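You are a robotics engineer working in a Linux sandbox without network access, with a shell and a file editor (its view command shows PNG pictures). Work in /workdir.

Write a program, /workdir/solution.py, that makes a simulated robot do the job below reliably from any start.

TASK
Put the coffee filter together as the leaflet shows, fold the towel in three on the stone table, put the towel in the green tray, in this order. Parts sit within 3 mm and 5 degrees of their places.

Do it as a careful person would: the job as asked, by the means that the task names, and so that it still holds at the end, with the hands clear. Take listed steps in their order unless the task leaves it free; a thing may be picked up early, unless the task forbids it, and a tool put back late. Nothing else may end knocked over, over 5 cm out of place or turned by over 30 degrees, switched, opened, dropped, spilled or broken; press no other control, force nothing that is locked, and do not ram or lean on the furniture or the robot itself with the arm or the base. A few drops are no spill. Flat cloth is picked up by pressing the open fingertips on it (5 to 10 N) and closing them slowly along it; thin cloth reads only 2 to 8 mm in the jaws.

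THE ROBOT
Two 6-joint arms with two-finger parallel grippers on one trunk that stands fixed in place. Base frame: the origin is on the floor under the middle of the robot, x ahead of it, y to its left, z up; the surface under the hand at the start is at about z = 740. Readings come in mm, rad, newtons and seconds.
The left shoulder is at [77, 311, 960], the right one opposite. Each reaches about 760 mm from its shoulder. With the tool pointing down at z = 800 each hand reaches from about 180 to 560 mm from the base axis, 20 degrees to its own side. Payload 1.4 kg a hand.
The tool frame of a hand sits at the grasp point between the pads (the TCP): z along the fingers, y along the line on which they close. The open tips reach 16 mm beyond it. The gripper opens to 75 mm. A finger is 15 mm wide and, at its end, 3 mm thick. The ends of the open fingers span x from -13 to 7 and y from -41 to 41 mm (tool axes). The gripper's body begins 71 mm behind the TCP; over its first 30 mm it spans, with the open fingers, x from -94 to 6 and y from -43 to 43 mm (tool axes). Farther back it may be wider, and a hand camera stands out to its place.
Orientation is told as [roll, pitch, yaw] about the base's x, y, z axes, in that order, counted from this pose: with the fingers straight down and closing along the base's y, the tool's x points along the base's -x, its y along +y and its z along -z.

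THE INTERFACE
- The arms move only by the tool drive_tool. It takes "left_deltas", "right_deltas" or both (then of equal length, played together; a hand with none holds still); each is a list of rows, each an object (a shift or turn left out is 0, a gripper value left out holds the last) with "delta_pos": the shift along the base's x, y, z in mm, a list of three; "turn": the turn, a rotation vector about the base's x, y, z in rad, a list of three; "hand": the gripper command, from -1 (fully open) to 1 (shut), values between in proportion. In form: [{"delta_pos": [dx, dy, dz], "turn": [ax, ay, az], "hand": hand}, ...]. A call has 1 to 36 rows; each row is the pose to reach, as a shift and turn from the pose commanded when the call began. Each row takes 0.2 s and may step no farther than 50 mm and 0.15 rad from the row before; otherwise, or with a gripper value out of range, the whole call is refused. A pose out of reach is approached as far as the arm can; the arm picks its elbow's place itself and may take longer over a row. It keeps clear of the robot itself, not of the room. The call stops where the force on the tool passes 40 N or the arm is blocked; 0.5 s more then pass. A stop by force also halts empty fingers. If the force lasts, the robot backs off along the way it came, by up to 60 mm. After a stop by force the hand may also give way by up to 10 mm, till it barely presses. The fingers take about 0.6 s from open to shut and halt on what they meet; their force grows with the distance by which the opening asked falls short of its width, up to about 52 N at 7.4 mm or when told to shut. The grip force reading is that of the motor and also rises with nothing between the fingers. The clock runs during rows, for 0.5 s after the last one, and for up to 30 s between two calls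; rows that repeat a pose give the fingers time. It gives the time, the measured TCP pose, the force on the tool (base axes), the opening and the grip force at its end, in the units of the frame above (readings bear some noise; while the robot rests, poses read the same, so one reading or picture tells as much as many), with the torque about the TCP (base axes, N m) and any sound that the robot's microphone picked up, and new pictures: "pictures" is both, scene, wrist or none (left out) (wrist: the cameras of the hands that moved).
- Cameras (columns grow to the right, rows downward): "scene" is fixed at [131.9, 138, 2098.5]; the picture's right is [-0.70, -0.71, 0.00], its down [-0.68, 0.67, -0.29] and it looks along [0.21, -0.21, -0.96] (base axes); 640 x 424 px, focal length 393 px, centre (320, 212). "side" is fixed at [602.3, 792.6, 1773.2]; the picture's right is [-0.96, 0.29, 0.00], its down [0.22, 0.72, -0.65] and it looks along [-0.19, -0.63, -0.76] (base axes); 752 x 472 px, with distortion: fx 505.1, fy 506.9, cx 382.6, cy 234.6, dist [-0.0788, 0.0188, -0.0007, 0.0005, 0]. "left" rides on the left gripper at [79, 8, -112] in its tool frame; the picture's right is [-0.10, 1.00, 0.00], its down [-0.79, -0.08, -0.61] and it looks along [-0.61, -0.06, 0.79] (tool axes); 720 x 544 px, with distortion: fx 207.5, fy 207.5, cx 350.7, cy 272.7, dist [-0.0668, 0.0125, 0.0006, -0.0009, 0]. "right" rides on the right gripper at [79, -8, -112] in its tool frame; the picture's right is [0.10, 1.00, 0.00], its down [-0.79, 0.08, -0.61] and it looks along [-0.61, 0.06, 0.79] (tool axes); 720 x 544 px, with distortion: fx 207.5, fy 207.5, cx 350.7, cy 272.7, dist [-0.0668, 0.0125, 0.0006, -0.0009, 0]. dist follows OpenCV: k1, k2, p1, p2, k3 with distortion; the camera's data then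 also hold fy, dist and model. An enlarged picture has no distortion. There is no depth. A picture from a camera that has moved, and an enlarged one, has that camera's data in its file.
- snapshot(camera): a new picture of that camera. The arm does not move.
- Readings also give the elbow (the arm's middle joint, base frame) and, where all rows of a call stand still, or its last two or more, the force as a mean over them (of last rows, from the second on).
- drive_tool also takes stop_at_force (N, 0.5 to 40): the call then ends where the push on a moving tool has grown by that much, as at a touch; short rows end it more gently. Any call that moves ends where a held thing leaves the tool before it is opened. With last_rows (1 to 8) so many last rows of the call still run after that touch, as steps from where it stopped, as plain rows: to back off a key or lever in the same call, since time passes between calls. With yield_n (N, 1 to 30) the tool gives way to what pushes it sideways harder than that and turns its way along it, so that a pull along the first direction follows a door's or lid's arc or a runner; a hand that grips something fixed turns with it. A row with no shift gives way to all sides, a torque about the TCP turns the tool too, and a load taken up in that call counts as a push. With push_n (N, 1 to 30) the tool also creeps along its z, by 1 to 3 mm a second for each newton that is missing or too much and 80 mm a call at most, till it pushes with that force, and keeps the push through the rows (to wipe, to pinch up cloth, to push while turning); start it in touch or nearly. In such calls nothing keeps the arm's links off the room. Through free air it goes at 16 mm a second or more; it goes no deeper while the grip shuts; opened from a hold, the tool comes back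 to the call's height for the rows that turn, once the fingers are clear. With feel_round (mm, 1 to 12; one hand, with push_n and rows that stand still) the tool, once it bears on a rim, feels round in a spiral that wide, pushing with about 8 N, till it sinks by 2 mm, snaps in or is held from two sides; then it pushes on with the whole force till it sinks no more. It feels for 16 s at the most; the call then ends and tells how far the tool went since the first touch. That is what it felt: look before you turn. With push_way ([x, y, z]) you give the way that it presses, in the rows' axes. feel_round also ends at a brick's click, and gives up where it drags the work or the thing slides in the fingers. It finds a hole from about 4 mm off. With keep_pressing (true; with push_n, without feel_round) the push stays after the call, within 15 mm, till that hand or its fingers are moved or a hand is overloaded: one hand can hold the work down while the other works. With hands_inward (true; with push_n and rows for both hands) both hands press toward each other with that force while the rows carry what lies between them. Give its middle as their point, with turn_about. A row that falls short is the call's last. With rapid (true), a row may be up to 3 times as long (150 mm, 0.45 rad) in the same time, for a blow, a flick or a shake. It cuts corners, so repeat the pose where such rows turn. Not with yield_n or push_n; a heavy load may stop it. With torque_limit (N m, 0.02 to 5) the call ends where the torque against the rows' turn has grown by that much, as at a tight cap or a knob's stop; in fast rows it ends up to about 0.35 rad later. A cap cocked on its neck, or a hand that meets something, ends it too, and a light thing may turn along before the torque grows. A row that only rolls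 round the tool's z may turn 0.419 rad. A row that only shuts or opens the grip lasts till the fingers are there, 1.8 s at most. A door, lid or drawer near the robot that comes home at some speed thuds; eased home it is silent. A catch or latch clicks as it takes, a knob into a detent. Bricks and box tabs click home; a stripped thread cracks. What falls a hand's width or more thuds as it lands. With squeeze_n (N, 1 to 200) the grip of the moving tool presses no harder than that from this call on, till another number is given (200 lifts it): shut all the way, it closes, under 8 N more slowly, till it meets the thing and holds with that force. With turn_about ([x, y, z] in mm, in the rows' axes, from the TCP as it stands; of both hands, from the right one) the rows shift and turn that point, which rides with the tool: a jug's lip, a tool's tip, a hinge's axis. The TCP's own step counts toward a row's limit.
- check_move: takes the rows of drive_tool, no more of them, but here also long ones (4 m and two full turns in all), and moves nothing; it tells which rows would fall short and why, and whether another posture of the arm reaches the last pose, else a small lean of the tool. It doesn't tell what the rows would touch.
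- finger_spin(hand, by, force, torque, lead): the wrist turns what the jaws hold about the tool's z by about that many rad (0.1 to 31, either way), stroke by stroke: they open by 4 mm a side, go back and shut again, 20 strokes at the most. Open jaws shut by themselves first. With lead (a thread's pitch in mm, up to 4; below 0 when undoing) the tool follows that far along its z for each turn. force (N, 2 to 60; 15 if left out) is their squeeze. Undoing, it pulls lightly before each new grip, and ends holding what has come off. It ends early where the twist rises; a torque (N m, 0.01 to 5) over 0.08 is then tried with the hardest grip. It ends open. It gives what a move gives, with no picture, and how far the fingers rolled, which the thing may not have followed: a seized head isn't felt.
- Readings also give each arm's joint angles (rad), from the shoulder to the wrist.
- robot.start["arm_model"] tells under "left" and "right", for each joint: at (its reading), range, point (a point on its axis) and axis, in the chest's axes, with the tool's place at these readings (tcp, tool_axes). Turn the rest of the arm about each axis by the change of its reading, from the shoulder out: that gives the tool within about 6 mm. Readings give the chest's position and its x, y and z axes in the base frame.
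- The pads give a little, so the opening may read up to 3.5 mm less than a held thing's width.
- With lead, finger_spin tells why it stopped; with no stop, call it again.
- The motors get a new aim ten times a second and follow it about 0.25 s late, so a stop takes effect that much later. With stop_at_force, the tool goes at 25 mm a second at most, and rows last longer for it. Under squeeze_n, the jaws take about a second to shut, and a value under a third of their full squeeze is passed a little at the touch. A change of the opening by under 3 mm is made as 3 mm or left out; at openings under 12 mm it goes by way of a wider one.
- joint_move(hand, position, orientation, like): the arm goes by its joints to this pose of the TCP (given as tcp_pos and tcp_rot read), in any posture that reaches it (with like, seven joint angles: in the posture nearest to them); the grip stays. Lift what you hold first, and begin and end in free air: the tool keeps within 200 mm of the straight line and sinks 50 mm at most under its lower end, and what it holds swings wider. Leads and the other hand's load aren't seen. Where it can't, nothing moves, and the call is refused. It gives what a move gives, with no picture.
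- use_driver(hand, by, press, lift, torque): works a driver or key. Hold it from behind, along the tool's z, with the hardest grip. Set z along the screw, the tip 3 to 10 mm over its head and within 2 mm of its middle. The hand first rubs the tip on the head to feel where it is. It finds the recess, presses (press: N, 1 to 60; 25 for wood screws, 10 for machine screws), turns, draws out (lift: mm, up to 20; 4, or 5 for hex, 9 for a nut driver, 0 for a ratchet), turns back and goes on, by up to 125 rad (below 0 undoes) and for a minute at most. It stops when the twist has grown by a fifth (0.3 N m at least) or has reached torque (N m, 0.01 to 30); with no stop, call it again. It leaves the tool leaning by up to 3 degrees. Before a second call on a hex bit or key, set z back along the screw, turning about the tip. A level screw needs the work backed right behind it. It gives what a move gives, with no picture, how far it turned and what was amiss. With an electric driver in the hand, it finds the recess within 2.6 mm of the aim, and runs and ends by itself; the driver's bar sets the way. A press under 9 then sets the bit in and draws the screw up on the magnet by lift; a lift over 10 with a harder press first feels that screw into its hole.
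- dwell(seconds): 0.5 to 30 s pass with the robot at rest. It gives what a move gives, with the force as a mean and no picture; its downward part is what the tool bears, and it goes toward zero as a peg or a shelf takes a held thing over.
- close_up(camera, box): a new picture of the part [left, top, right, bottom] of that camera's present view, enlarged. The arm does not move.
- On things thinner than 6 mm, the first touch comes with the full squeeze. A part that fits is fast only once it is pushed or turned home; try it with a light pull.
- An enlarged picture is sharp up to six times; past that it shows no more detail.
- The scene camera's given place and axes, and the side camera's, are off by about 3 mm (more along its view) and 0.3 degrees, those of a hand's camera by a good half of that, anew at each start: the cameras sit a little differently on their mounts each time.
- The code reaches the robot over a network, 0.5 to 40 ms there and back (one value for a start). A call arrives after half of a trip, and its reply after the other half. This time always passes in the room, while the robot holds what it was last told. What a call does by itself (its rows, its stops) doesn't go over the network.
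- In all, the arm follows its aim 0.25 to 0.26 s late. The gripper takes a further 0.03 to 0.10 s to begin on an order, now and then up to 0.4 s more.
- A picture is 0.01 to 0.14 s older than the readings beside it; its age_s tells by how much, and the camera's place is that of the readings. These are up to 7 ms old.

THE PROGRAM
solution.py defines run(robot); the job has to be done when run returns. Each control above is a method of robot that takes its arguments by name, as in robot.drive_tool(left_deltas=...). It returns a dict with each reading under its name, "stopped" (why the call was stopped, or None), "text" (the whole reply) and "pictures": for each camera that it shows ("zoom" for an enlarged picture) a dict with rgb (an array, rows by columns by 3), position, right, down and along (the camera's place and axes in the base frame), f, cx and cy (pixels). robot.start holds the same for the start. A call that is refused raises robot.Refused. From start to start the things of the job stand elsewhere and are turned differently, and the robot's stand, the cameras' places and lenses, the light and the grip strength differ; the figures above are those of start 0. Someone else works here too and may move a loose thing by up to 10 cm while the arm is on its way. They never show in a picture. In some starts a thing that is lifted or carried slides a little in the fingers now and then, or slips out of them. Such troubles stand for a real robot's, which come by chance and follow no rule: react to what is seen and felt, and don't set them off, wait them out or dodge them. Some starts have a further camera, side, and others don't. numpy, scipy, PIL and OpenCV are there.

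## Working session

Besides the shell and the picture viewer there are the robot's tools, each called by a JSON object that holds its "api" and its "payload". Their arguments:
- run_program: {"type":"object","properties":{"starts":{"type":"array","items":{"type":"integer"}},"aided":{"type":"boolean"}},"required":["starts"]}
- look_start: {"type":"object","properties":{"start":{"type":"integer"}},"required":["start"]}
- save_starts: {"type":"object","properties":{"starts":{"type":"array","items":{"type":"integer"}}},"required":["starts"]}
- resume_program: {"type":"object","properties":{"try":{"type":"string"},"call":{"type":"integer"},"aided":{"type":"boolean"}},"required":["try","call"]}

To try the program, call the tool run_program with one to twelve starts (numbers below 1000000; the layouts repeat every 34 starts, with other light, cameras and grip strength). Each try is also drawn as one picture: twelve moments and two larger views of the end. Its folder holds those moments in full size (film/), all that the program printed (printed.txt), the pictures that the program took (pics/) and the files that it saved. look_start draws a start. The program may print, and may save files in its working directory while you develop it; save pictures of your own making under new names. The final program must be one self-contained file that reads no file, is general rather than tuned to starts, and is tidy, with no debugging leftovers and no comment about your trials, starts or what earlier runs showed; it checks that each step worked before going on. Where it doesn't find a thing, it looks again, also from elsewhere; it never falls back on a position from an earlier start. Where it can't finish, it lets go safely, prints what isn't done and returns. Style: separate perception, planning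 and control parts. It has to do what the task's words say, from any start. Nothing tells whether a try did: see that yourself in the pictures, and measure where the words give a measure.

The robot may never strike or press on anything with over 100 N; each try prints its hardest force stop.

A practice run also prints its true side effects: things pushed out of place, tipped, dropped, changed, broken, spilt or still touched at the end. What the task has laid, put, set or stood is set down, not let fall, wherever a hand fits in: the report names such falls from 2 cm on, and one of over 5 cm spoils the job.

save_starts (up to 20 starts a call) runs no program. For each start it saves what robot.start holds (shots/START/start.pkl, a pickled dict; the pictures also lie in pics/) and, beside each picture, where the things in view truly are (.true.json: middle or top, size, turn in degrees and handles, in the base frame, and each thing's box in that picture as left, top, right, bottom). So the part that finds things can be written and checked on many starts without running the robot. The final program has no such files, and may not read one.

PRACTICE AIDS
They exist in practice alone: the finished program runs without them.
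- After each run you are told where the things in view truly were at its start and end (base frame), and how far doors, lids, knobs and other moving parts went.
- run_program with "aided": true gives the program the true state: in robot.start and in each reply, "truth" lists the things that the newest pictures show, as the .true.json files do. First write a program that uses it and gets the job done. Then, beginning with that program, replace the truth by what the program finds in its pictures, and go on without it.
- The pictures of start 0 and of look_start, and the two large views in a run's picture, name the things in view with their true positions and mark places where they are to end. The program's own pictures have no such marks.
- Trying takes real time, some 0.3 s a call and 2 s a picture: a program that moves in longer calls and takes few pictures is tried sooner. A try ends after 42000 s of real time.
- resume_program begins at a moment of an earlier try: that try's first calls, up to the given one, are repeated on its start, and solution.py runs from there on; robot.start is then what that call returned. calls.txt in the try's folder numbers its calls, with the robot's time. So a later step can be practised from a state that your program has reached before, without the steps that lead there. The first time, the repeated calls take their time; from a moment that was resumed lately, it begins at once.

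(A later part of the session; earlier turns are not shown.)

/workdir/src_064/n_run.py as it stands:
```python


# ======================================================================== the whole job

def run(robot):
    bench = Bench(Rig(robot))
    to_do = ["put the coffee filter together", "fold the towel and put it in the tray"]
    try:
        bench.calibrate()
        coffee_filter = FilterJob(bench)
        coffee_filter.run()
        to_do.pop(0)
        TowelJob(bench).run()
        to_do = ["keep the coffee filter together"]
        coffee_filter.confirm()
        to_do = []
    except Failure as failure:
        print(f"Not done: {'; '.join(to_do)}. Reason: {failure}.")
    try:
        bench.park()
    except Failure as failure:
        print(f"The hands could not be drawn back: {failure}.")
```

```bash
cd /workdir; cat src/m_towel_job.py src/n_run.py
```

```text
# ======================================================================== the job: the towel

class TowelJob:
    """Open the towel, fold it in three and lay it in the tray.

    The towel is opened by going from hold to hold. Hung from one hand, its lowest point is a corner;
    laid from two corners, it shows the others; laid from the corners of a short edge, it lies flat.
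    """

    PATIENCE = 4500.0

    def __init__(self, bench):
        self.bench, self.rig = bench, bench.rig
        self.hands = ClothHands(bench)
        self.planner = TowelPlanner(bench.room, self.rig)
        self.span, self.ages = NARROW, dict.fromkeys(SIDES, 0)
        self.by_hem, self.folded, self.refusals = False, False, 0
        self.home = self.tray_rest = bench.slab("tray")
        self.errand, self.views_in_tray, self.board_home = None, [], None
        self.tray_steps = self.thin_grips = self.wedged_grips = 0

    def make_room(self):
        """Push the board aside if it lies where both hands have to work."""
        if not self.planner.lane:
            self.board_home = self.bench.slab("board")
            self.shove_board(board_aside(self.bench.room))
            self.planner = TowelPlanner(self.bench.room, self.rig)
        if not self.planner.lane:
            raise Failure("there is no free place on the table that both hands reach")

    def return_tray(self):
        """Slide the tray home if the work has ended while it was away."""
        tray = self.bench.slab("tray")
        if (self.errand or lies_at(tray, self.tray_rest, 25)) and not lies_at(tray, self.home, 25):
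            self.errand = TrayErrand(self.home, self.planner.lane, self.bench.table)
            if not self.slide_tray(self.errand.home, self.survey().box()):
                raise Failure("the hand has no room to slide it")

    def return_board(self):
        if self.board_home and not self.shove_board(self.board_home):
            raise Failure("the hands do not get it there")

    def run(self):
        self.make_room()
        troubles = 0
        while self.rig.time < self.PATIENCE:
            self.hands.open_empty()
            held = self.hands.holding()
            try:
                if (self.from_table, self.from_one_hand, self.from_both_hands)[len(held)]():
                    return
            except Failure:
                self.put_down()
                troubles += 1
                if troubles > 12:
                    raise
        self.put_down()
        raise Failure("the towel does not come to lie right")

    def plan_anew(self):
        planner = TowelPlanner(self.bench.room, self.rig)
        if planner.lane:
            self.planner = planner

    # ---- looking

    def off_limits(self, xy):
        room = self.bench.room
        return (room.table.distance(xy) > 40) | (room.board.distance(xy) < 4)

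    def look(self, camera, middle, half):
        """The cloth round a place, in an enlarged picture."""
        view = self.rig.close_up(camera, at(middle + half * heading(np.arange(16) * np.pi / 8), TABLE_Z))
        arms = [arm for side, arm in self.rig.arms.items() if side != camera]
        return Cloth(view, middle, half, self.bench.table_colours[camera], self.off_limits,
                     lambda xy: behind_robot(arms, view.position, xy))

    def overviews(self):
        """Pictures of the table: from the scene camera with the hands parked, then from each hand."""
        self.bench.park()
        view = self.rig.picture("scene")
        if self.bench.find_again(view) and not self.errand:
            self.plan_anew()
        self.planner.room = self.bench.room
        yield "scene", view
        for side in SIDES:
            self.go(self.planner.lookouts(side, self.planner.lane.point(-THIRD, 0)), 45.0, best_tilt=0.35)
            yield side, self.rig.picture(side)
            self.bench.park([side])

    def survey(self):
        """The whole towel, wherever it lies."""
        for camera, view in self.overviews():
            place = find_towel(view, self.bench.table.middle, self.bench.table_colours[camera], self.off_limits)
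            cloth = place and self.look(camera, place[0], max(place[1], 110) + 65)
            if cloth and (cloth.tips or self.folded and self.views_in_tray):
                return self.look_again(cloth) if camera == "scene" and not cloth.is_whole() else cloth
        raise Failure("the towel is not to be seen")

    def look_again(self, cloth):
        """A fuller view of a towel that an arm or a shelf hides in part from the scene camera."""
        side, middle = min(SIDES, key=lambda side: norm(self.hands.tip(side)[:2] - cloth.middle)), cloth.middle
        outward = self.rig.arms[side].sign * self.rig.arms[side].kinematics.bearing(middle) > 0.9
        self.go(self.planner.over_stand(side, (-0.7, -0.3) if outward else (1.4, 1.1, 0.8, 0.25)), best_tilt=0.35)
        views = [cloth, self.look("scene", middle, 260.0)]
        if self.folded and not views[-1].is_whole() and not any(view.is_whole() for view in self.views_in_tray):
            self.go(self.planner.lookouts(side, middle), 45.0, openings={side: FULL_OPENING}, best_tilt=0.35)
            views.append(self.look(side, middle, 230.0))
        self.bench.park()
        return max(views[::-1], key=lambda view: view.area * bool(view.tips))

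    def hanging_length(self, side):
        """How far the towel hangs from one hand, as the other one sees it."""
        other, tip = self.rig.arms[OTHER[side]], self.hands.tip(side)
        if other.sign * other.kinematics.bearing(tip) < -0.85:
            self.go(self.planner.over_stand(other.side, (-0.7, -0.4, 0.0)), best_tilt=0.35)
        self.rig.stand({other.side: [0.0]})
        view = self.rig.close_up(other.side, around(tip - [0, 0, 300], 190))
        length = hang_length(view, tip, self.bench.table_colours[other.side]) or TOWEL_LENGTH
        return float(np.clip(length - 20, 200, 430))

    def accepts(self, flaw):
        """Whether a flaw of so many mm will do. Each refusal makes the next verdict a little milder."""
        good = flaw < 14 + 6 * self.refusals
        self.refusals += not good
        return good

    def is_neat(self, cloth):
        """Whether the folded towel will do. A fresh fold must leave a margin for its way into the tray."""
        flaw = cloth.fold_flaw()
        return flaw < 32 and (self.tray_steps > 0 or self.accepts(flaw - 6))

    # ---- handling

    def go(self, choices, step=40.0, **options):
        """Follow the first of these ways that is clear."""
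        self.hands.carry(self.planner.first_fit(choices, step), step, **options)

    def take(self, pinches):
        """Pinch, trying a hand that misses once more; lets go of all if one stays empty."""
        held = self.hands.pinch(pinches)
        missed = {side: pinch.again() for side, pinch in pinches.items() if side not in held}
        if missed:
            self.hands.let_go(missed)
            held += self.hands.pinch(missed)
        for side, pinch in pinches.items():
            self.ages[side] = 0
            if side not in held:
                self.planner.missed.append(pinch.edge.point)
        if len(held) < len(pinches):
            self.hands.let_go(pinches)
        self.span, self.by_hem = NARROW, False
        return len(held) == len(pinches)

    def both_hold(self):
        return len(self.hands.holding()) == 2

    def put_down(self):
        """Lower what the hands still hold to the table and let go."""
        sides = self.hands.holding()
        if sides:
            middle = np.mean([self.hands.tip(side)[:2] for side in sides], axis=0)
            ways = ({side: [self.hands.stance(side) * [1, 1, 0, 1, 1]
                            + stance(share * (self.planner.lane.point(-130, 0) - middle), TABLE_Z + height, 0)]
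                     for side in sides} for height in (25, 70, 140) for share in (1.0, 0.6, 0.3, 0.0))
            way = next((way for way in ways if self.planner.fits(way, 40.0)), None)
            if way:
                self.hands.carry(way)
            self.hands.let_go(sides)

    def lift(self):
        """Lift the towel with both hands till it hangs; tells whether both still hold it."""
        stances = {side: self.hands.stance(side) for side in SIDES}
        self.go(self.planner.gathers(stances, TABLE_Z + hang_depth(self.span) + 25, max(self.span - 20, NARROW)))
        return self.both_hold()

    def stretch(self, step, most):
        """Draw the hanging towel taut; tells whether both hands still hold it."""
        planner, hands = self.planner, self.hands
        along, aside = planner.lane.local(hands.tip("left") / 2 + hands.tip("right") / 2)
        for span in np.arange(self.span, most, step):
            way = planner.abreast([(along, aside, TABLE_Z + hang_depth(self.span) + 25, span)])
            if not self.both_hold() or not planner.fits(way):
                break
            hands.carry(way)
            if hands.tension() > 3.2:
                break
        self.span = max(hands.span() - 5, NARROW)
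        return self.both_hold()

    def lay(self):
        spans = np.arange(self.span - 18 * (self.span > SHORT_SPAN), NARROW - 1, -50)[:3]
        self.go(itertools.chain(*map(self.planner.lays, spans)))
        self.ages = {side: 0 if self.span > TOWEL_LENGTH + 10 else age + 1 for side, age in self.ages.items()}
        return self.both_hold()

    def turn_back(self):
        """Turn the end that hangs from the hands back on to the towel and let go."""
        lane, hold, hands = self.planner.lane, self.planner.hold, self.hands
        end = -THIRD - Pinch.INSET - 12
        hands.carry({side: [hold(side, lane.point(along, lane.local(hands.tip(side))[1]), TABLE_Z + height, lane.angle)
                            for along, height in ((end - 65, 85), (end - 35, 42), (end, 12))] for side in SIDES}, 30.0)
        hands.smooth_out()

    def fold(self):
        """Lay the towel away from the robot and, if its near edge lies well, fold it; tells whether it has."""
        planner, hands = self.planner, self.hands
        self.go(planner.forward_lays(self.span), best_tilt=0.5)
        hem = self.both_hold() and planner.hem(self.look("scene", planner.lane.point(-130, 0), 240.0), -1)
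        if hem and self.accepts(hem.flaw):
            hands.carry(planner.zigzag(hem, self.span), (40.0, 25.0, 25.0, 25.0, 20.0), best_tilt=0.5)
            self.folded = self.both_hold()
            self.tray_steps = self.thin_grips = self.wedged_grips = 0
            hands.smooth_out()
        return self.folded

    # ---- the next step, by how the towel is held

    def from_table(self):
        """Go on with the towel as it lies; tells whether the job is done."""
        cloth, planner = self.survey(), self.planner
        in_tray = planner.room.tray.distance(cloth.points).max() < 8
        self.views_in_tray = self.views_in_tray + [cloth] if in_tray else []
        self.folded = self.folded and (in_tray or self.tray_steps < 7 and self.is_neat(cloth))
        if self.folded and not in_tray:
            return self.into_tray(cloth)
        self.folded = self.folded and self.is_neat(max(self.views_in_tray[::-1], key=Cloth.is_whole))
        if self.errand:
            self.tray_rest = self.errand.home if self.folded else self.errand.outpost
            if not lies_at(planner.room.tray, self.tray_rest, 15):
                if not self.slide_tray(self.tray_rest, cloth.box()):
                    raise Failure("the hand has no room to slide the tray back")
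                return False
        if self.folded:
            return True
        if self.errand:
            self.errand = None
            self.plan_anew()
        hem = planner.hem(cloth, 1)
        pinches = planner.side_pinches(hem.corners, hem.frame.angle) if hem else {}
        if len(pinches) == 2:
            if self.take(pinches):
                self.span, self.by_hem = max(self.hands.span() - 4, NARROW), self.accepts(hem.flaw)
        elif self.take(pinches or dict([planner.first_pinch(cloth)])) and pinches:
            self.go([planner.hem_pull(*pinches.popitem())], 20.0)
            self.hands.let_go(self.hands.holding())
        return False

    def from_one_hand(self):
        """Let the towel hang, lay its lower end out and take that with the other hand."""
        planner, hands = self.planner, self.hands
        side, = hands.holding()
        other = OTHER[side]
        self.bench.park([other])
        if planner.tail_lines[side] is None:
            return self.put_down()
        first, last = planner.tail_lines[side]
        hands.carry({side: [hands.raised(side, TABLE_Z + 160)] + planner.through(side, [(first, CORNER_HANG_Z)])[side]})
        if not hands.holding([side]):
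            return
        length = self.hanging_length(side)
        keep = length > 340
        places = [(first, TABLE_Z + length + 25), (first + 0.3 * (last - first), TABLE_Z + length - 35),
                  (last, TABLE_Z + max(length - 235, 30)), (last, TABLE_Z + 30)]
        hands.carry(planner.through(side, places[:-1] if keep else places))
        if not keep:
            hands.let_go([side])
            self.bench.park([side])
        spot = first + 0.25 * (last - first)
        self.go(planner.lookouts(other, spot), 45.0, openings={other: FULL_OPENING}, best_tilt=0.35)
        cloth, hold = self.look(other, spot, 180.0), hands.stance(side) if keep else None
        pinch = cloth.tips and planner.pinch_at(other, cloth.tip(unit(first - last)), hold)
        if pinch:
            self.take({other: pinch})
            self.span = length - 60 if keep else NARROW
        elif keep:
            self.bench.park([other])
            hands.carry(planner.through(side, [(last, TABLE_Z + 30)]))
            hands.let_go([side])

    def from_both_hands(self):
        """Fold the towel if it hangs by a whole hem. Otherwise lay it out, for a better hold."""
        by_hem, self.by_hem = self.by_hem, False
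        if not self.lift() or not (self.stretch(14.0, TOWEL_WIDTH) if by_hem else self.stretch(24.0, 460.0)):
            return
        if by_hem and (self.fold() or not self.both_hold() or not self.lift()):
            return
        if self.lay():
            cloth = self.look("scene", self.planner.lane.point(-90, 0), 260.0)
            if self.span < SHORT_SPAN and self.planner.hem(cloth, 1):
                self.turn_back()
            elif self.span < SHORT_SPAN and not by_hem and cloth.breadth_toward(self.planner.lane.along) > 240:
                self.by_hem = True
            else:
                self.change_hold(cloth)

    def change_hold(self, cloth):
        """Let go with one hand and take a corner that lies free with it."""
        planner, hands = self.planner, self.hands
        self.go(planner.leans({side: hands.stance(side) for side in SIDES}))
        side, pinch = (planner.next_pinch(cloth, {side: hands.stance(side) for side in SIDES}, self.ages)
                       or (max(SIDES, key=self.ages.get), None))
        hands.let_go([side])
        corner = pinch and self.look(side, pinch.edge.point, 170.0).corner_near(pinch.edge.point)
        pinch = corner and planner.pinch_at(side, corner, hands.stance(OTHER[side]))
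        if pinch:
            self.take({side: pinch})

    def shove_board(self, goal):
        """Push the board, with the filter on it, to a place; tells whether it has got there."""
        bench = self.bench
        for strokes_left in range(10, -1, -1):
            bench.park()
            if not bench.find_again(self.rig.picture("scene")):
                bench.find_again(self.rig.picture("right"))
            board = bench.slab("board")
            turn = abs(wrap(board.angle - goal.angle, np.pi))
            astray = abs(goal.local(board.middle)[1]) > 15 or turn > 0.3
            stroke = strokes_left and astray and board_stroke(bench.room, self.rig.arms, goal)
            if not stroke:
                return norm(board.middle - goal.middle) < 45 and turn < 0.45
            self.hands.shove(*stroke)

    def slide_tray(self, goal, towel):
        """Take the tray to a place, or look for it if it stays behind; tells whether there is a way to that place."""
        outside_tray = self.planner.room.tray.distance(towel.middle) > 0
        move = self.errand.move(self.planner, goal, towel if outside_tray else None)
        if move and self.hands.slide(*move):
            self.bench.slabs["tray"] = np.r_[goal.middle, goal.angle]
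        elif move:
            self.bench.find_again(self.rig.picture("right"))
        return move is not None

    def into_tray(self, cloth):
        """Bring the tray up behind the folded towel or, once it is there, draw the towel in."""
        planner = self.planner
        tray, packet = planner.room.tray, planner.packet(cloth)
        if not self.errand:
            self.home = self.home if lies_at(tray, self.tray_rest, 25) else tray
            self.errand = TrayErrand(self.home, planner.lane, planner.room.table)
        self.tray_steps += 1
        dock = tray_dock(packet, planner.room)
        if not lies_at(tray, dock, 22) and tray.distance(packet.middle) > 0:
            self.folded = planner.room.tray_space(dock.outline()).min() > 0 and self.slide_tray(dock, packet)
            return
        pinches, ways = planner.draw_in(packet, planner.grip_inset(cloth, packet) + 12 * min(self.thin_grips, 2),
                                        6 * (self.wedged_grips % 2))
        if len(pinches) < 2:
            self.folded = False
        elif self.take(pinches):
            self.draw(ways)

    def draw(self, ways):
        """Lift the folded towel's corners and, if each grip has closed on all the layers, draw it along the ways."""
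        hands = self.hands
        hands.carry({side: way[:1] for side, way in ways.items()}, 12.0)
        openings = [arm.opening for arm in hands.arms.values()]
        thin, wedged = min(openings) < 2.35, max(openings) > 8
        if (thin or wedged) and self.thin_grips + self.wedged_grips < 3:
            self.thin_grips, self.wedged_grips = self.thin_grips + thin, self.wedged_grips + wedged
            hands.carry({side: [at_height(way[0], TABLE_Z + 14)] for side, way in ways.items()}, 12.0)
        else:
            hands.carry({side: way[1:] for side, way in ways.items()}, 20.0)
        hands.smooth_out(TRAY_FLOOR_Z + 2)


# ======================================================================== the whole job

def attempt(step, task):
    """Do a step; tells whether it has worked, and says what is left undone if not."""
    try:
        step()
    except Failure as failure:
        print(f"Not done: {task}. Reason: {failure}.")
        return False
    return True


def run(robot):
    bench = Bench(Rig(robot))
    towel_task = "fold the towel and put it in the tray"
    whole_task = f"put the coffee filter together, {towel_task}"
    if attempt(bench.calibrate, whole_task):
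        coffee_filter = FilterJob(bench)
        if attempt(coffee_filter.run, whole_task):
            towel = TowelJob(bench)
            attempt(towel.run, towel_task)
            attempt(towel.return_tray, "put the tray back in its place")
            attempt(towel.return_board, "put the board back in its place")
            attempt(coffee_filter.confirm, "keep the coffee filter together")
    attempt(bench.park, "draw the hands back")
```

```bash
cd /workdir; cat src/fb_plan_towel.py src/fc_plan_tray.py
```

```text
# ======================================================================== planning: the towel

THIRD = TOWEL_LENGTH / 3
CORNER_HANG_Z, HEM_HANG_Z = TABLE_Z + 470, TABLE_Z + TOWEL_LENGTH + 5
NEAR, NARROW, SHORT_SPAN = -2 * THIRD, 195.0, TOWEL_WIDTH + 25
LEANS = (0, 0.5, 0.8)
OTHER = {"left": "right", "right": "left"}


def hang_depth(span):
    """How far the towel hangs from two corners held this far apart."""
    return TOWEL_LENGTH if span < SHORT_SPAN else TOWEL_LENGTH * TOWEL_WIDTH / (span + 45)


class Pinch:
    """A pinch at the towel's outline.

    The inner finger lands on the cloth and stays there; the outer one lands beside the cloth, a little
    lower, and sweeps the edge up against it. A narrow tip is taken between both fingers.
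    lean is the hand's roll high over the place, where its reach is shorter.
    """

    GAP, BITE, INSET = 8.0, 28.0, 16.0

    def __init__(self, edge, yaw, lean=0.0):
        self.edge, self.yaw, self.lean = edge, yaw, lean
        jaws = left_of(heading(yaw))
        if abs(edge.outward @ jaws) < 0.6:
            self.width, self.roll, self.sweep, self.xy = 62.0, 0.0, np.zeros(2), edge.point - 28 * edge.outward
        else:
            outer, thick = np.sign(edge.outward @ jaws), edge.layers > 1
            bite = self.BITE if edge.flat else 42.0 if thick else 40.0
            self.width, self.roll = self.GAP + bite, -outer * (0.22 if thick else 0.06)
            self.sweep = -outer * jaws * self.width / 2 * (edge.flat or thick)
            self.xy = edge.point - outer * jaws * (bite - self.GAP) / 2
            if edge.flat:
                self.xy = self.xy - edge.body * (STRIPE_INSET - self.INSET)

    def shifted(self, way):
        other = copy.copy(self)
        other.xy = self.xy + way
        return other

    def again(self):
        """The pinch for another try: farther into flat cloth, else as for an edge of several layers."""
        if self.edge.flat:
            return self.shifted(-6 * self.edge.outward)
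        other = Pinch(Edge(self.edge.point, self.edge.outward, layers=2), self.yaw, self.lean)
        return other.shifted(self.xy - other.xy)

    def at(self, z):
        return stance(self.xy, z, self.yaw, self.roll)

    def way(self):
        over = stance(self.xy, TRAVEL_Z, self.yaw, self.lean or self.roll)
        return [over, self.at(TABLE_Z + 45), self.at(TABLE_Z + 8)]


class TowelPlanner:
    """Chooses where to take the towel, and its ways over the lane between the tray and the board."""

    def __init__(self, room, rig):
        self.room, self.rig, self.arms = room, rig, rig.arms
        self.missed = []
        self.lane = self.find_lane()
        self.tail_lines = {side: self.lane and self.tail_line(side) for side in SIDES}

    def fits(self, ways, step=np.inf, gap=-np.inf):
        route = Route(self.room, self.arms, ways, step)
        return route.lack <= 0 and route.arm_gap > gap and (
            step == np.inf or route.arm_gap > 100 or self.rig.is_clear(route.paths()))

    def hold(self, side, xy, z, yaw, roll=0.0):
        """The stance of a hand that carries cloth. Far to the side of its shoulder it leans, to reach farther."""
        aside = (xy - self.arms[side].kinematics.base) @ left_of(heading(yaw))
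        lean = np.clip((aside - np.clip(aside, -330, 330)) / 150, -1, 1) * np.interp(z - TABLE_Z, (0, 1, 400), LEANS)
        return stance(xy, z, yaw, max(lean, roll, key=abs))

    def abreast(self, places, lane=None):
        """Ways of both hands side by side through places (along, aside, z, span)."""
        lane = lane or self.lane
        return {side: [self.hold(side, lane.point(along, aside + arm.sign * span / 2), z, lane.angle)
                       for along, aside, z, span in places] for side, arm in self.arms.items()}

    def through(self, side, places):
        """A way of one hand through places (xy, z), facing away from its shoulder."""
        return {side: [stance(xy, z, self.arms[side].kinematics.bearing(xy)) for xy, z in places]}

    def first_fit(self, choices, step=np.inf):
        ways = next((ways for ways in choices if self.fits(ways, step)), None)
        if ways is None:
            raise Failure("the hands have no room to lay the towel")
        return ways

    def straight_lanes(self):
        """Strips between the tray and the board, each with its worth."""
        table, tray, board = self.room.table, self.room.tray, self.room.board
        along = np.arange(-2 * THIRD - 20, 21, 20.0)
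        for far, aside, turn in itertools.product(range(45, 130, 20), range(-150, 151, 10), (0, -0.08, 0.08)):
            lane = Rect(table.point(far, aside), table.angle + turn, 0, 0)
            points = lane.point(along, 0 * along)
            width = 2 * min(tray.distance(points).min() + 12, board.distance(points).min() - 12)
            if width > TOWEL_WIDTH + 20 and abs(lane.middle[1]) < 260:
                drawback = 0.25 * abs(lane.middle[1]) + 200 * abs(turn) + 0.3 * abs(far - 85)
                yield min(width, 400) - drawback - max(lane.middle[0] - 575, 0), lane

    def slanting_lanes(self):
        """The same for a robot that stands at a slant to the table: strips with room for the tray beyond them.

        They go as near to the table's edge as the reach of the farther hand asks.
        """
        room, bases = self.room, np.array([arm.kinematics.base for arm in self.arms.values()])
        for angle, *middle in itertools.product(np.arange(0, 0.81, 0.1), range(440, 561, 20), range(-280, 1, 20)):
            lane = Rect(middle, angle, 0, 0)
            towel = Rect(lane.point(10 - THIRD, 0), angle, 2 * THIRD + 20, TOWEL_WIDTH).outline()
            space = min(2 * min(room.tray.distance(towel).min(), room.board.distance(towel).min()) + 25,
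                        room.tray_space(Rect(lane.point(-10, 0), angle + np.pi / 2, *TRAY_SIZE).outline()).min(),
                        22 - room.table.distance(towel).max())
            places = (-260, 0, HEM_HANG_Z + 15, 250), (-150, 0, TABLE_Z, TOWEL_WIDTH + 110)
            if space > 0 and self.fits(self.abreast(places, lane)):
                far, aside = np.linalg.norm(bases - middle, axis=1).max(), abs(lane.local(bases)[:, 1]).max()
                yield min(space, 40) - 0.6 * far - 2 * max(aside - 600, 0), lane

    def find_lane(self):
        """The roomiest strip for the towel that both hands reach, or None. Its middle is where the far edge lies."""
        places = (45, 0, HEM_HANG_Z, NARROW), (10, 0, TABLE_Z, NARROW + 40), (-2 * THIRD, 0, TABLE_Z + 1, NARROW)
        for lanes in (self.straight_lanes, self.slanting_lanes):
            for _, lane in sorted(lanes(), key=by_worth, reverse=True)[:150]:
                if self.fits(self.abreast(places, lane)):
                    return lane
        return None

    def pinches(self, side, edge, exact=False):
        """The pinches that this hand can make at an edge, the best first."""
        arm, found = self.arms[side], []
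        bearing = arm.kinematics.bearing(edge.point)
        slants = {0: 0.0} if exact or edge.flat else {0: 0.0, 0.5: 0.5, -0.5: 0.5}
        if edge.flat and not exact:
            slants[0.5 * np.sign(edge.outward @ left_of(edge.body))] = 0.4
        if edge.breadth < 36 and not edge.flat:
            slants = {np.pi / 2: 0.0, np.pi / 2 + 0.4: 0.3, np.pi / 2 - 0.4: 0.3, 0: 0.6}
        for slant, flip in itertools.product(slants, (0, np.pi)):
            pinch = Pinch(edge, bearing + wrap(angle_of(edge.outward) - np.pi / 2 + slant + flip - bearing))
            fingers = pinch.xy + np.outer([-1, 1], left_of(heading(pinch.yaw))) * (pinch.width / 2 + 5)
            astride = np.ptp(np.sign(self.room.tray.distance(fingers))) > 0
            if abs(pinch.yaw - bearing) < 2.0 and self.room.finger_space(fingers).min() > 5 and not astride:
                route = Route(self.room, self.arms, {side: [pinch.at(TABLE_Z)]}, np.inf)
                if route.lack <= 0:
                    if not self.fits({side: pinch.way()[:1]}):
                        pinch.lean = self.hold(side, pinch.xy, TRAVEL_Z, pinch.yaw)[4]
                    tilt = route.tilts[side][-1]
                    skid = 22 * max(tilt - 0.15, 0) * heading(pinch.yaw)
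                    found.append((tilt + slants[slant] + 0.2 * abs(pinch.yaw - bearing), pinch.shifted(-skid)))
        return [pinch for _, pinch in sorted(found, key=by_worth)]

    def pinch_at(self, side, edge, other=None):
        """The best pinch at an edge, or None. With the other hand's stance, one from which both can lift."""
        for pinch in self.pinches(side, edge):
            if self.fits({side: pinch.way()}, 60.0, 30.0) and (other is None or any(
                    map(self.fits, self.gathers({side: pinch.at(TABLE_Z), OTHER[side]: other}, HEM_HANG_Z, 215)))):
                return pinch
        return None

    def first_pinch(self, cloth):
        """The hand and the pinch most likely to take the towel by one corner alone.

        Where its outline is out of the fingers' way, as along the tray's rim, it is taken farther in.
        """
        def worth(choice):
            side, edge = choice
            striped = any(norm(corner.point - edge.point) < 40 for corner in cloth.corners)
            far = norm(edge.point - self.arms[side].kinematics.base)
            return (edge.flat + 0.4 * striped - edge.breadth / 40 + norm(edge.point - cloth.middle) / 150
                    - max(far - 520, 0) / 200 + 0.2 * (side == "left") - 3 * (self.tail_lines[side] is None)
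                    - sum(norm(edge.point - point) < 30 for point in self.missed) - 3 * (edge in inner))

        inner = [Edge(tip.point + share * (cloth.middle - tip.point), tip.point - cloth.middle, 30.0)
                 for tip in cloth.tips for share in (0.1, 0.3, 0.6)]
        for side, edge in sorted(itertools.product(SIDES, cloth.tips + inner), key=worth, reverse=True):
            pinch = self.pinch_at(side, edge)
            if pinch:
                return side, pinch
        raise Failure("no hand can take the towel where it lies")

    def hem(self, cloth, sense):
        """A short edge that shows whole and points away from the robot (sense 1) or toward it (-1), or None."""
        return next((hem for hem in cloth.hems
                     if sense * hem.frame.along @ self.lane.along > 0.8 and hem.overhang < 40), None)

    def side_pinches(self, edges, yaw):
        """The pinches that can be made together at the towel's left and right edges, with both hands facing one way."""
        pinches = {side: pinch for side, edge in edges.items() for pinch in self.pinches(side, edge, True)
                   if abs(wrap(pinch.yaw - yaw)) < 0.1}
        ways = {side: pinch.way() + [pinch.shifted(pinch.sweep).at(TABLE_Z)] for side, pinch in pinches.items()}
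        return pinches if ways and self.fits(ways, 60.0) else {}

    def hem_pull(self, side, pinch):
        """The way on which one hand draws a hem by its corner to its place in the lane."""
        goal = self.lane.point(-20, self.arms[side].sign * (TOWEL_WIDTH / 2 - Pinch.BITE))
        return {side: [self.hold(side, goal, TABLE_Z + 14, self.lane.angle)]}

    def gathers(self, stances, z, span):
        """Ways from these stances up and round till the hands stand abreast; they differ in when the hands turn."""
        left, right = (stances[side] for side in SIDES)
        middle, apart = (left + right)[:2] / 2, (left - right)[:2]
        turn = wrap(self.lane.angle + np.pi / 2 - angle_of(apart))
        level = max(left[2], right[2], TABLE_Z + 170)
        shares = (0.0, 0.2, 0.4, 0.6, 0.8, 1.0)
        for aside, *timing in itertools.product((0, -40, 40), *[(1.0, 0.3, 3.0)] * 2):
            ways = {}
            for (side, start), power in zip(stances.items(), timing):
                spread = self.arms[side].sign * unit(apart) * np.clip(NARROW - norm(apart), 0, 30) / 2
                ways[side] = [np.r_[start[:2] + spread, max(start[2], TABLE_Z + 70), start[3:]]]
                for u in shares:
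                    width = max(norm(apart) + u * u * (span - norm(apart)), min(norm(apart) + 30 + 150 * u, NARROW))
                    half = heading(angle_of(apart) + u * turn) * width / 2
                    xy = middle + u * (self.lane.point(-90, aside) - middle) + self.arms[side].sign * half
                    yaw = start[3] + u ** power * (self.lane.angle - start[3])
                    ways[side].append(self.hold(side, xy, level + u * (z - level), yaw, (1 - u) * start[4]))
            yield ways

    def lays(self, span):
        """Ways that lay the towel toward the robot from two holds this far apart."""
        depth = hang_depth(span)
        nears = NEAR + np.arange(-25 * (span < SHORT_SPAN), 61, 28)
        for near, low, aside, far in itertools.product(nears, (40, 100),
                                                       (0, -30, 30, -60, -90, -120), (130, 90, 45, 0)):
            if self.room.table.distance(self.lane.point(near, aside + span / 2)) < 25:
                yield self.abreast([(far, aside, TABLE_Z + depth + 20, span),
                                    (near, aside, TABLE_Z + max(depth - 270, low), span)])

    def forward_lays(self, span):
        """Ways that lay the towel away from the robot by a short edge; first those that leave room for the tray."""
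        def is_cramped(end):
            packet = Rect(self.lane.point(end - 250, 0), self.lane.angle + np.pi / 2, TOWEL_WIDTH, THIRD)
            return self.room.tray_space(tray_dock(packet, self.room).outline()).min() < 17

        lays = [(near, near + length) for length in (360, 330, 300) for near in range(-300, -149, 20)]
        for near, end in sorted(lays, key=lambda lay: is_cramped(lay[1] + 15)):
            yield self.abreast([(near, 0, HEM_HANG_Z + 15, span), (end, 0, TABLE_Z + 110, span)])

    def zigzag(self, hem, span):
        """The ways that fold the towel back to its near hem and forward again, a third each time."""
        frame = Rect(hem.frame.middle, hem.frame.angle + np.pi, 0, 0)
        places = (THIRD + 10, 228), (-5, 105), (35, 85), (80, 42), (THIRD - Pinch.INSET, 12)
        return {side: [self.hold(side, frame.point(along, sign * span / 2), TABLE_Z + height, wrap(frame.angle))
                       for along, height in places] for side, sign in zip(SIDES, (1, -1))}

    def leans(self, stances):
        """Ways in which the hands keep their holds but lean and turn outward, to leave room between them."""
        for leans in itertools.product((0.45, 0.25, 0.0), (-0.45, -0.25, 0.0)):
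            yield {side: [self.hold(side, stances[side][:2], stances[side][2], self.lane.angle + lean, -lean)]
                   for side, lean in zip(SIDES, leans)}

    def lookouts(self, side, xy):
        """Places from which a free hand sees the table round a point."""
        arm = self.arms[side]
        for aside, back in ((40, 0), (80, 20), (120, 50), (160, 90), (200, 130)):
            spot = xy + arm.sign * aside * self.lane.across - back * heading(arm.kinematics.bearing(xy))
            yield self.through(side, [(spot, TRAVEL_Z)])

    def over_stand(self, side, swings):
        """Places over the robot's stand where a hand is swung outward by so much, or inward."""
        arm = self.arms[side]
        return (self.through(side, [(arm.kinematics.base + 135 * heading(arm.sign * swing), TABLE_Z + 280)])
                for swing in swings)

    def tail_line(self, side):
        """Where one hand can let the towel hang and where to it then draws it, away from the other hand; or None."""
        arm, lines = self.arms[side], []
        for along, aside, angle in itertools.product(range(-160, 41, 40), range(-150, 61, 30), np.arange(1.4, 3, 0.25)):
            first = self.lane.point(along, arm.sign * aside)
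            last = first + 285 * heading(self.lane.angle + arm.sign * angle)
            points = np.linspace(first, last, 7)
            space = min(self.room.floor_space(points[:5]).min() + 20, self.room.post_space(points).min() - 50,
                        -self.room.table.distance(last) - 10)
            reach = max(norm(first - self.arms[OTHER[side]].kinematics.base), norm(first - arm.kinematics.base) - 90)
            if space > 0:
                lines.append((2 * min(space, 100) - max(reach - 470, 0) - 20 * abs(angle - 2.1), first, last))
        for _, first, last in sorted(lines, key=by_worth, reverse=True)[:80]:
            if self.fits(self.through(side, [(first, CORNER_HANG_Z), (last, TABLE_Z + 250), (last, TABLE_Z + 30)])):
                return first, last
        return None

    def next_pinch(self, cloth, stances, ages):
        """With the towel laid out from both hands: the hand that is to take a new corner and its pinch, or None.

        Best is a corner of the upper layer that shares a short edge with the one in the other hand.
        A hold that has come to nothing several times may be on several layers, and is given up.
        """
        def worth(choice):
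            side, edge = choice
            way = stances[OTHER[side]][:2] - edge.point
            partners = unit(way) @ edge.outward < -0.85 and abs(norm(way) - TOWEL_WIDTH + 50) < 70
            return partners + edge.corner + 2 * uncovered[edge] + 0.1 * ages[side] + norm(way) / 800

        uncovered = {edge: cloth.uncovered(edge) for edge in cloth.corners
                     if min(norm(edge.point - hold[:2]) for hold in stances.values()) > 100}
        sides = [side for side in SIDES if ages[OTHER[side]] < max(3, ages[side] + 1)]
        for side, edge in sorted(itertools.product(sides, uncovered), key=worth, reverse=True):
            pinch = self.pinch_at(side, edge, stances[OTHER[side]])
            if pinch:
                return side, pinch
        return None

    def packet(self, cloth):
        """The rectangle of the folded towel, with its length pointing left and its width toward the robot."""
        box = cloth.box()
        return Rect(box.middle, self.lane.angle + np.pi / 2 + wrap(box.angle - self.lane.angle - np.pi / 2, np.pi),
                    box.length, box.width)

    @staticmethod
    def grip_inset(cloth, packet):
        """How far in from the far side of the folded towel the fingers cover both the lower fold and the upper hem."""
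        stripe = max(cloth.stripes, key=lambda stripe: stripe.length)
        hem = packet.width / 2 + packet.local(stripe.middle)[1] - STRIPE_INSET
        fold = 0 if hem > 6 else max(1.2 * (packet.width - THIRD - 2), 0)
        return max(fold + 15, hem + 9)

    def draw_in(self, packet, inset, inward):
        """The pinches at the far corners of the folded towel, and the ways that draw it over the rim into the tray.

        The bottom layer hangs on the fold that is held, and nothing leaves the ground by more than the rim needs.
        """
        tray = self.room.tray
        tray = Rect(tray.middle, packet.angle + wrap(tray.angle - packet.angle, np.pi), *TRAY_SIZE)
        edges = {side: Edge(packet.point(arm.sign * (packet.length / 2 - inward), inset - packet.width / 2),
                            arm.sign * packet.along, layers=3) for side, arm in self.arms.items()}
        pinches, ways = self.side_pinches(edges, packet.angle - np.pi / 2), {}
        for side, pinch in pinches.items():
            first = pinch.xy + pinch.sweep + 8 * edges[side].outward
            last = tray.point(packet.local(first)[0], packet.local(edges[side].point)[1] - 4)
            ways[side] = [self.hold(side, first + u * (last - first), TABLE_Z + height, pinch.yaw, (1 - u) * pinch.roll)
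                          for u, height in ((0.04, 40), (0.25, 54), (0.75, 48), (1.0, 16))]
        return pinches, ways


# ======================================================================== planning: the tray and the board

TRAY_GAP = 28.0


def tray_dock(packet, room):
    """The tray's place beyond the folded towel, nearer to it or shifted sideways as far as the room asks."""
    docks = [Rect(packet.point(-aside, -(packet.width + TRAY_SIZE[1]) / 2 - gap), packet.angle, *TRAY_SIZE)
             for aside in (*range(0, 81, 10), -15, -30, -45) for gap in (TRAY_GAP, TRAY_GAP - 8)]
    return max(docks, key=lambda dock: min(room.tray_space(dock.outline()).min(), 18))


class TrayErrand:
    """The tray's trip round the folded towel to just beyond it, and home again.

    Only there do both hands reach it. The right hand slides it by its left rim, which comes to face the towel.
    Where the passage is too narrow for that, it carries the tray over the towel. While the towel is folded anew,
    the tray waits at an outpost: its home, unless that is under the robot's platform.
    """

    DETOURS = np.mgrid[-300:301:20, -300:301:20].reshape(2, -1).T
    LIFT = 36.0

    def __init__(self, tray, lane, table):
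        self.home = Rect(tray.middle, table.angle + wrap(tray.angle - table.angle, np.pi), *TRAY_SIZE)
        self.half_turned = (self.home.angle + lane.angle + np.pi / 2) / 2
        hidden = platform_space(self.home.middle) < 100
        self.outpost = Rect(self.home.point(170 * hidden, 0), self.home.angle, *TRAY_SIZE)

    @staticmethod
    def space(room, middles, angle, towel, carried):
        """The room round the tray at these places. A tray that is carried may be over the towel, off the platform."""
        tray = Rect((0, 0), angle, *TRAY_SIZE)
        outlines = middles[:, None] + tray.outline()
        beside = np.inf
        if towel:
            beside = np.c_[towel.distance(outlines), tray.distance(towel.corners() - middles[:, None])].min(axis=1) - 8
        if carried:
            beside = np.maximum(beside - 40, platform_space(outlines).min(axis=1))
        return np.minimum(room.tray_space(outlines).min(axis=1), beside)

    def course(self, room, goal, towel, carried):
        """Places that lead the tray to a goal by a short and roomy way while it turns evenly, and the least room."""
        start = np.r_[room.tray.middle, self.half_turned + wrap(room.tray.angle - self.half_turned, np.pi)]
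        line = np.linspace(start, np.r_[goal.middle, goal.angle], 5 + int(5 * abs(goal.angle - start[2])))
        spaces = np.array([self.space(room, place[:2] + self.DETOURS, place[2], towel, carried) for place in line])
        costs = 8.0 * np.maximum(30 - spaces, 0) ** 2
        costs[[0, -1]] = np.where(self.DETOURS.any(axis=1), np.inf, 0)
        chosen = cheapest_chain(costs, np.sum((self.DETOURS[:, None] - self.DETOURS) ** 2, axis=-1))
        return ([Rect(place[:2] + detour, place[2], *TRAY_SIZE) for place, detour in zip(line, self.DETOURS[chosen])],
                spaces[np.arange(len(line)), chosen][2:-1].min())

    def ways(self, course, carried):
        """The hand's stances along a course for several grips on the rim, each with the grip's lever."""
        steps = [(place, 0.0) for place in course]
        if carried:
            free = list(itertools.takewhile(lambda place: platform_space(place.outline()).min() > 8, course[::-1]))
            steps[len(course) - len(free) + 1:-1] = [(place, self.LIFT) for place in free[::-1]]
        for grip in range(-120, 121, 40):
            yield abs(grip), [stance(place.point(grip, TRAY_SIZE[1] / 2 - 1.5), TRAY_FLOOR_Z + 6 + lift, place.angle)
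                              for place, lift in steps]

    def move(self, planner, goal, towel):
        """The way and the steady tilt of the hand that takes the tray to a goal, past the towel if given; or None."""
        for carried, margin in ((False, 6), (True, 0)):
            (course, space), moves = self.course(planner.room, goal, towel, carried), []
            for lever, way in self.ways(course, carried) if space > margin else ():
                tilts = Route(planner.room, planner.arms, {"right": way}, np.inf).tilts["right"]
                tilt = tilts[abs(tilts - 0.1).argmax()]
                moves.append((abs(tilt) + lever / 300, way, tilt))
            for _, way, tilt in sorted(moves, key=by_worth):
                if planner.fits({"right": [at_height(way[0], TRAVEL_Z)] + way}, 60.0):
                    return way, tilt
        return None


def board_strokes(room, arms, goal):
    """Strokes (hand, first and last stance) with which fingertips push the board sideways to a goal.

    The right hand guides it with both fingers; where that cannot get behind it, the left one nudges it with one.
    Both aim at its weight, which the stack draws toward the near end, and the single finger also steers it.
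    """
    board, goal = (Rect(place.middle, room.table.angle + wrap(place.angle - room.table.angle, np.pi), *BOARD_SIZE)
                   for place in (room.board, goal))
    way, half = goal.middle - board.middle, BOARD_SIZE[1] / 2
    sense, stack = np.sign(way @ board.across), board.local(room.posts[0])[0]
    for gap in (85, 100, 115, 130):
        first, last = (stance(place.point(stack + gap, -sense * (half + play)), TABLE_Z, place.angle + np.pi / 2)
                       for place, play in ((board, 22), (goal, 6)))
        if norm(first[:2] - arms["right"].kinematics.base) < 622:
            yield "right", first, last
    aim = 0.3 * stack - half * unit(way) @ board.along + 300 * (board.angle - goal.angle)
    for along in sorted(range(-110, 41, 10), key=lambda along: abs(along - aim)):
        finger = board.point(along, half + 10) - 16 * unit(way)
        yaw = arms["left"].kinematics.bearing(finger)
        first = stance(finger + 41 * left_of(heading(yaw)), TABLE_Z, yaw)
        if sense < 0 and along > aim - 170:
            yield "left", first, first + stance(min(norm(way) + 18, 90) * unit(way), 0, 0)


def board_stroke(room, arms, goal):
    """The first such stroke that has room, with the hand's steady tilt; or None. The stack goes along with it."""
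    for side, first, last in board_strokes(room, arms, goal):
        ends = Route(room, arms, {side: [first]}, np.inf), Route(room.bare(), arms, {side: [last]}, np.inf)
        if all(route.lack <= 0 for route in ends):
            return side, first, last, max(route.tilts[side][0] for route in ends)
    return None


def board_aside(room):
    """Where the board leaves room for the work of both hands, and the left one can still fetch it back."""
    axes = np.array([room.table.along, room.table.across])
    shift = np.clip([400, 495] - axes @ room.board.middle, [-75, 0], [0, 230])
    return Rect(room.board.middle + shift @ axes, room.board.angle, *BOARD_SIZE)


def lies_at(place, goal, tolerance):
    """Whether a rectangle stands within so many mm of another all round."""
    return goal.distance(place.corners()).max() < tolerance
```

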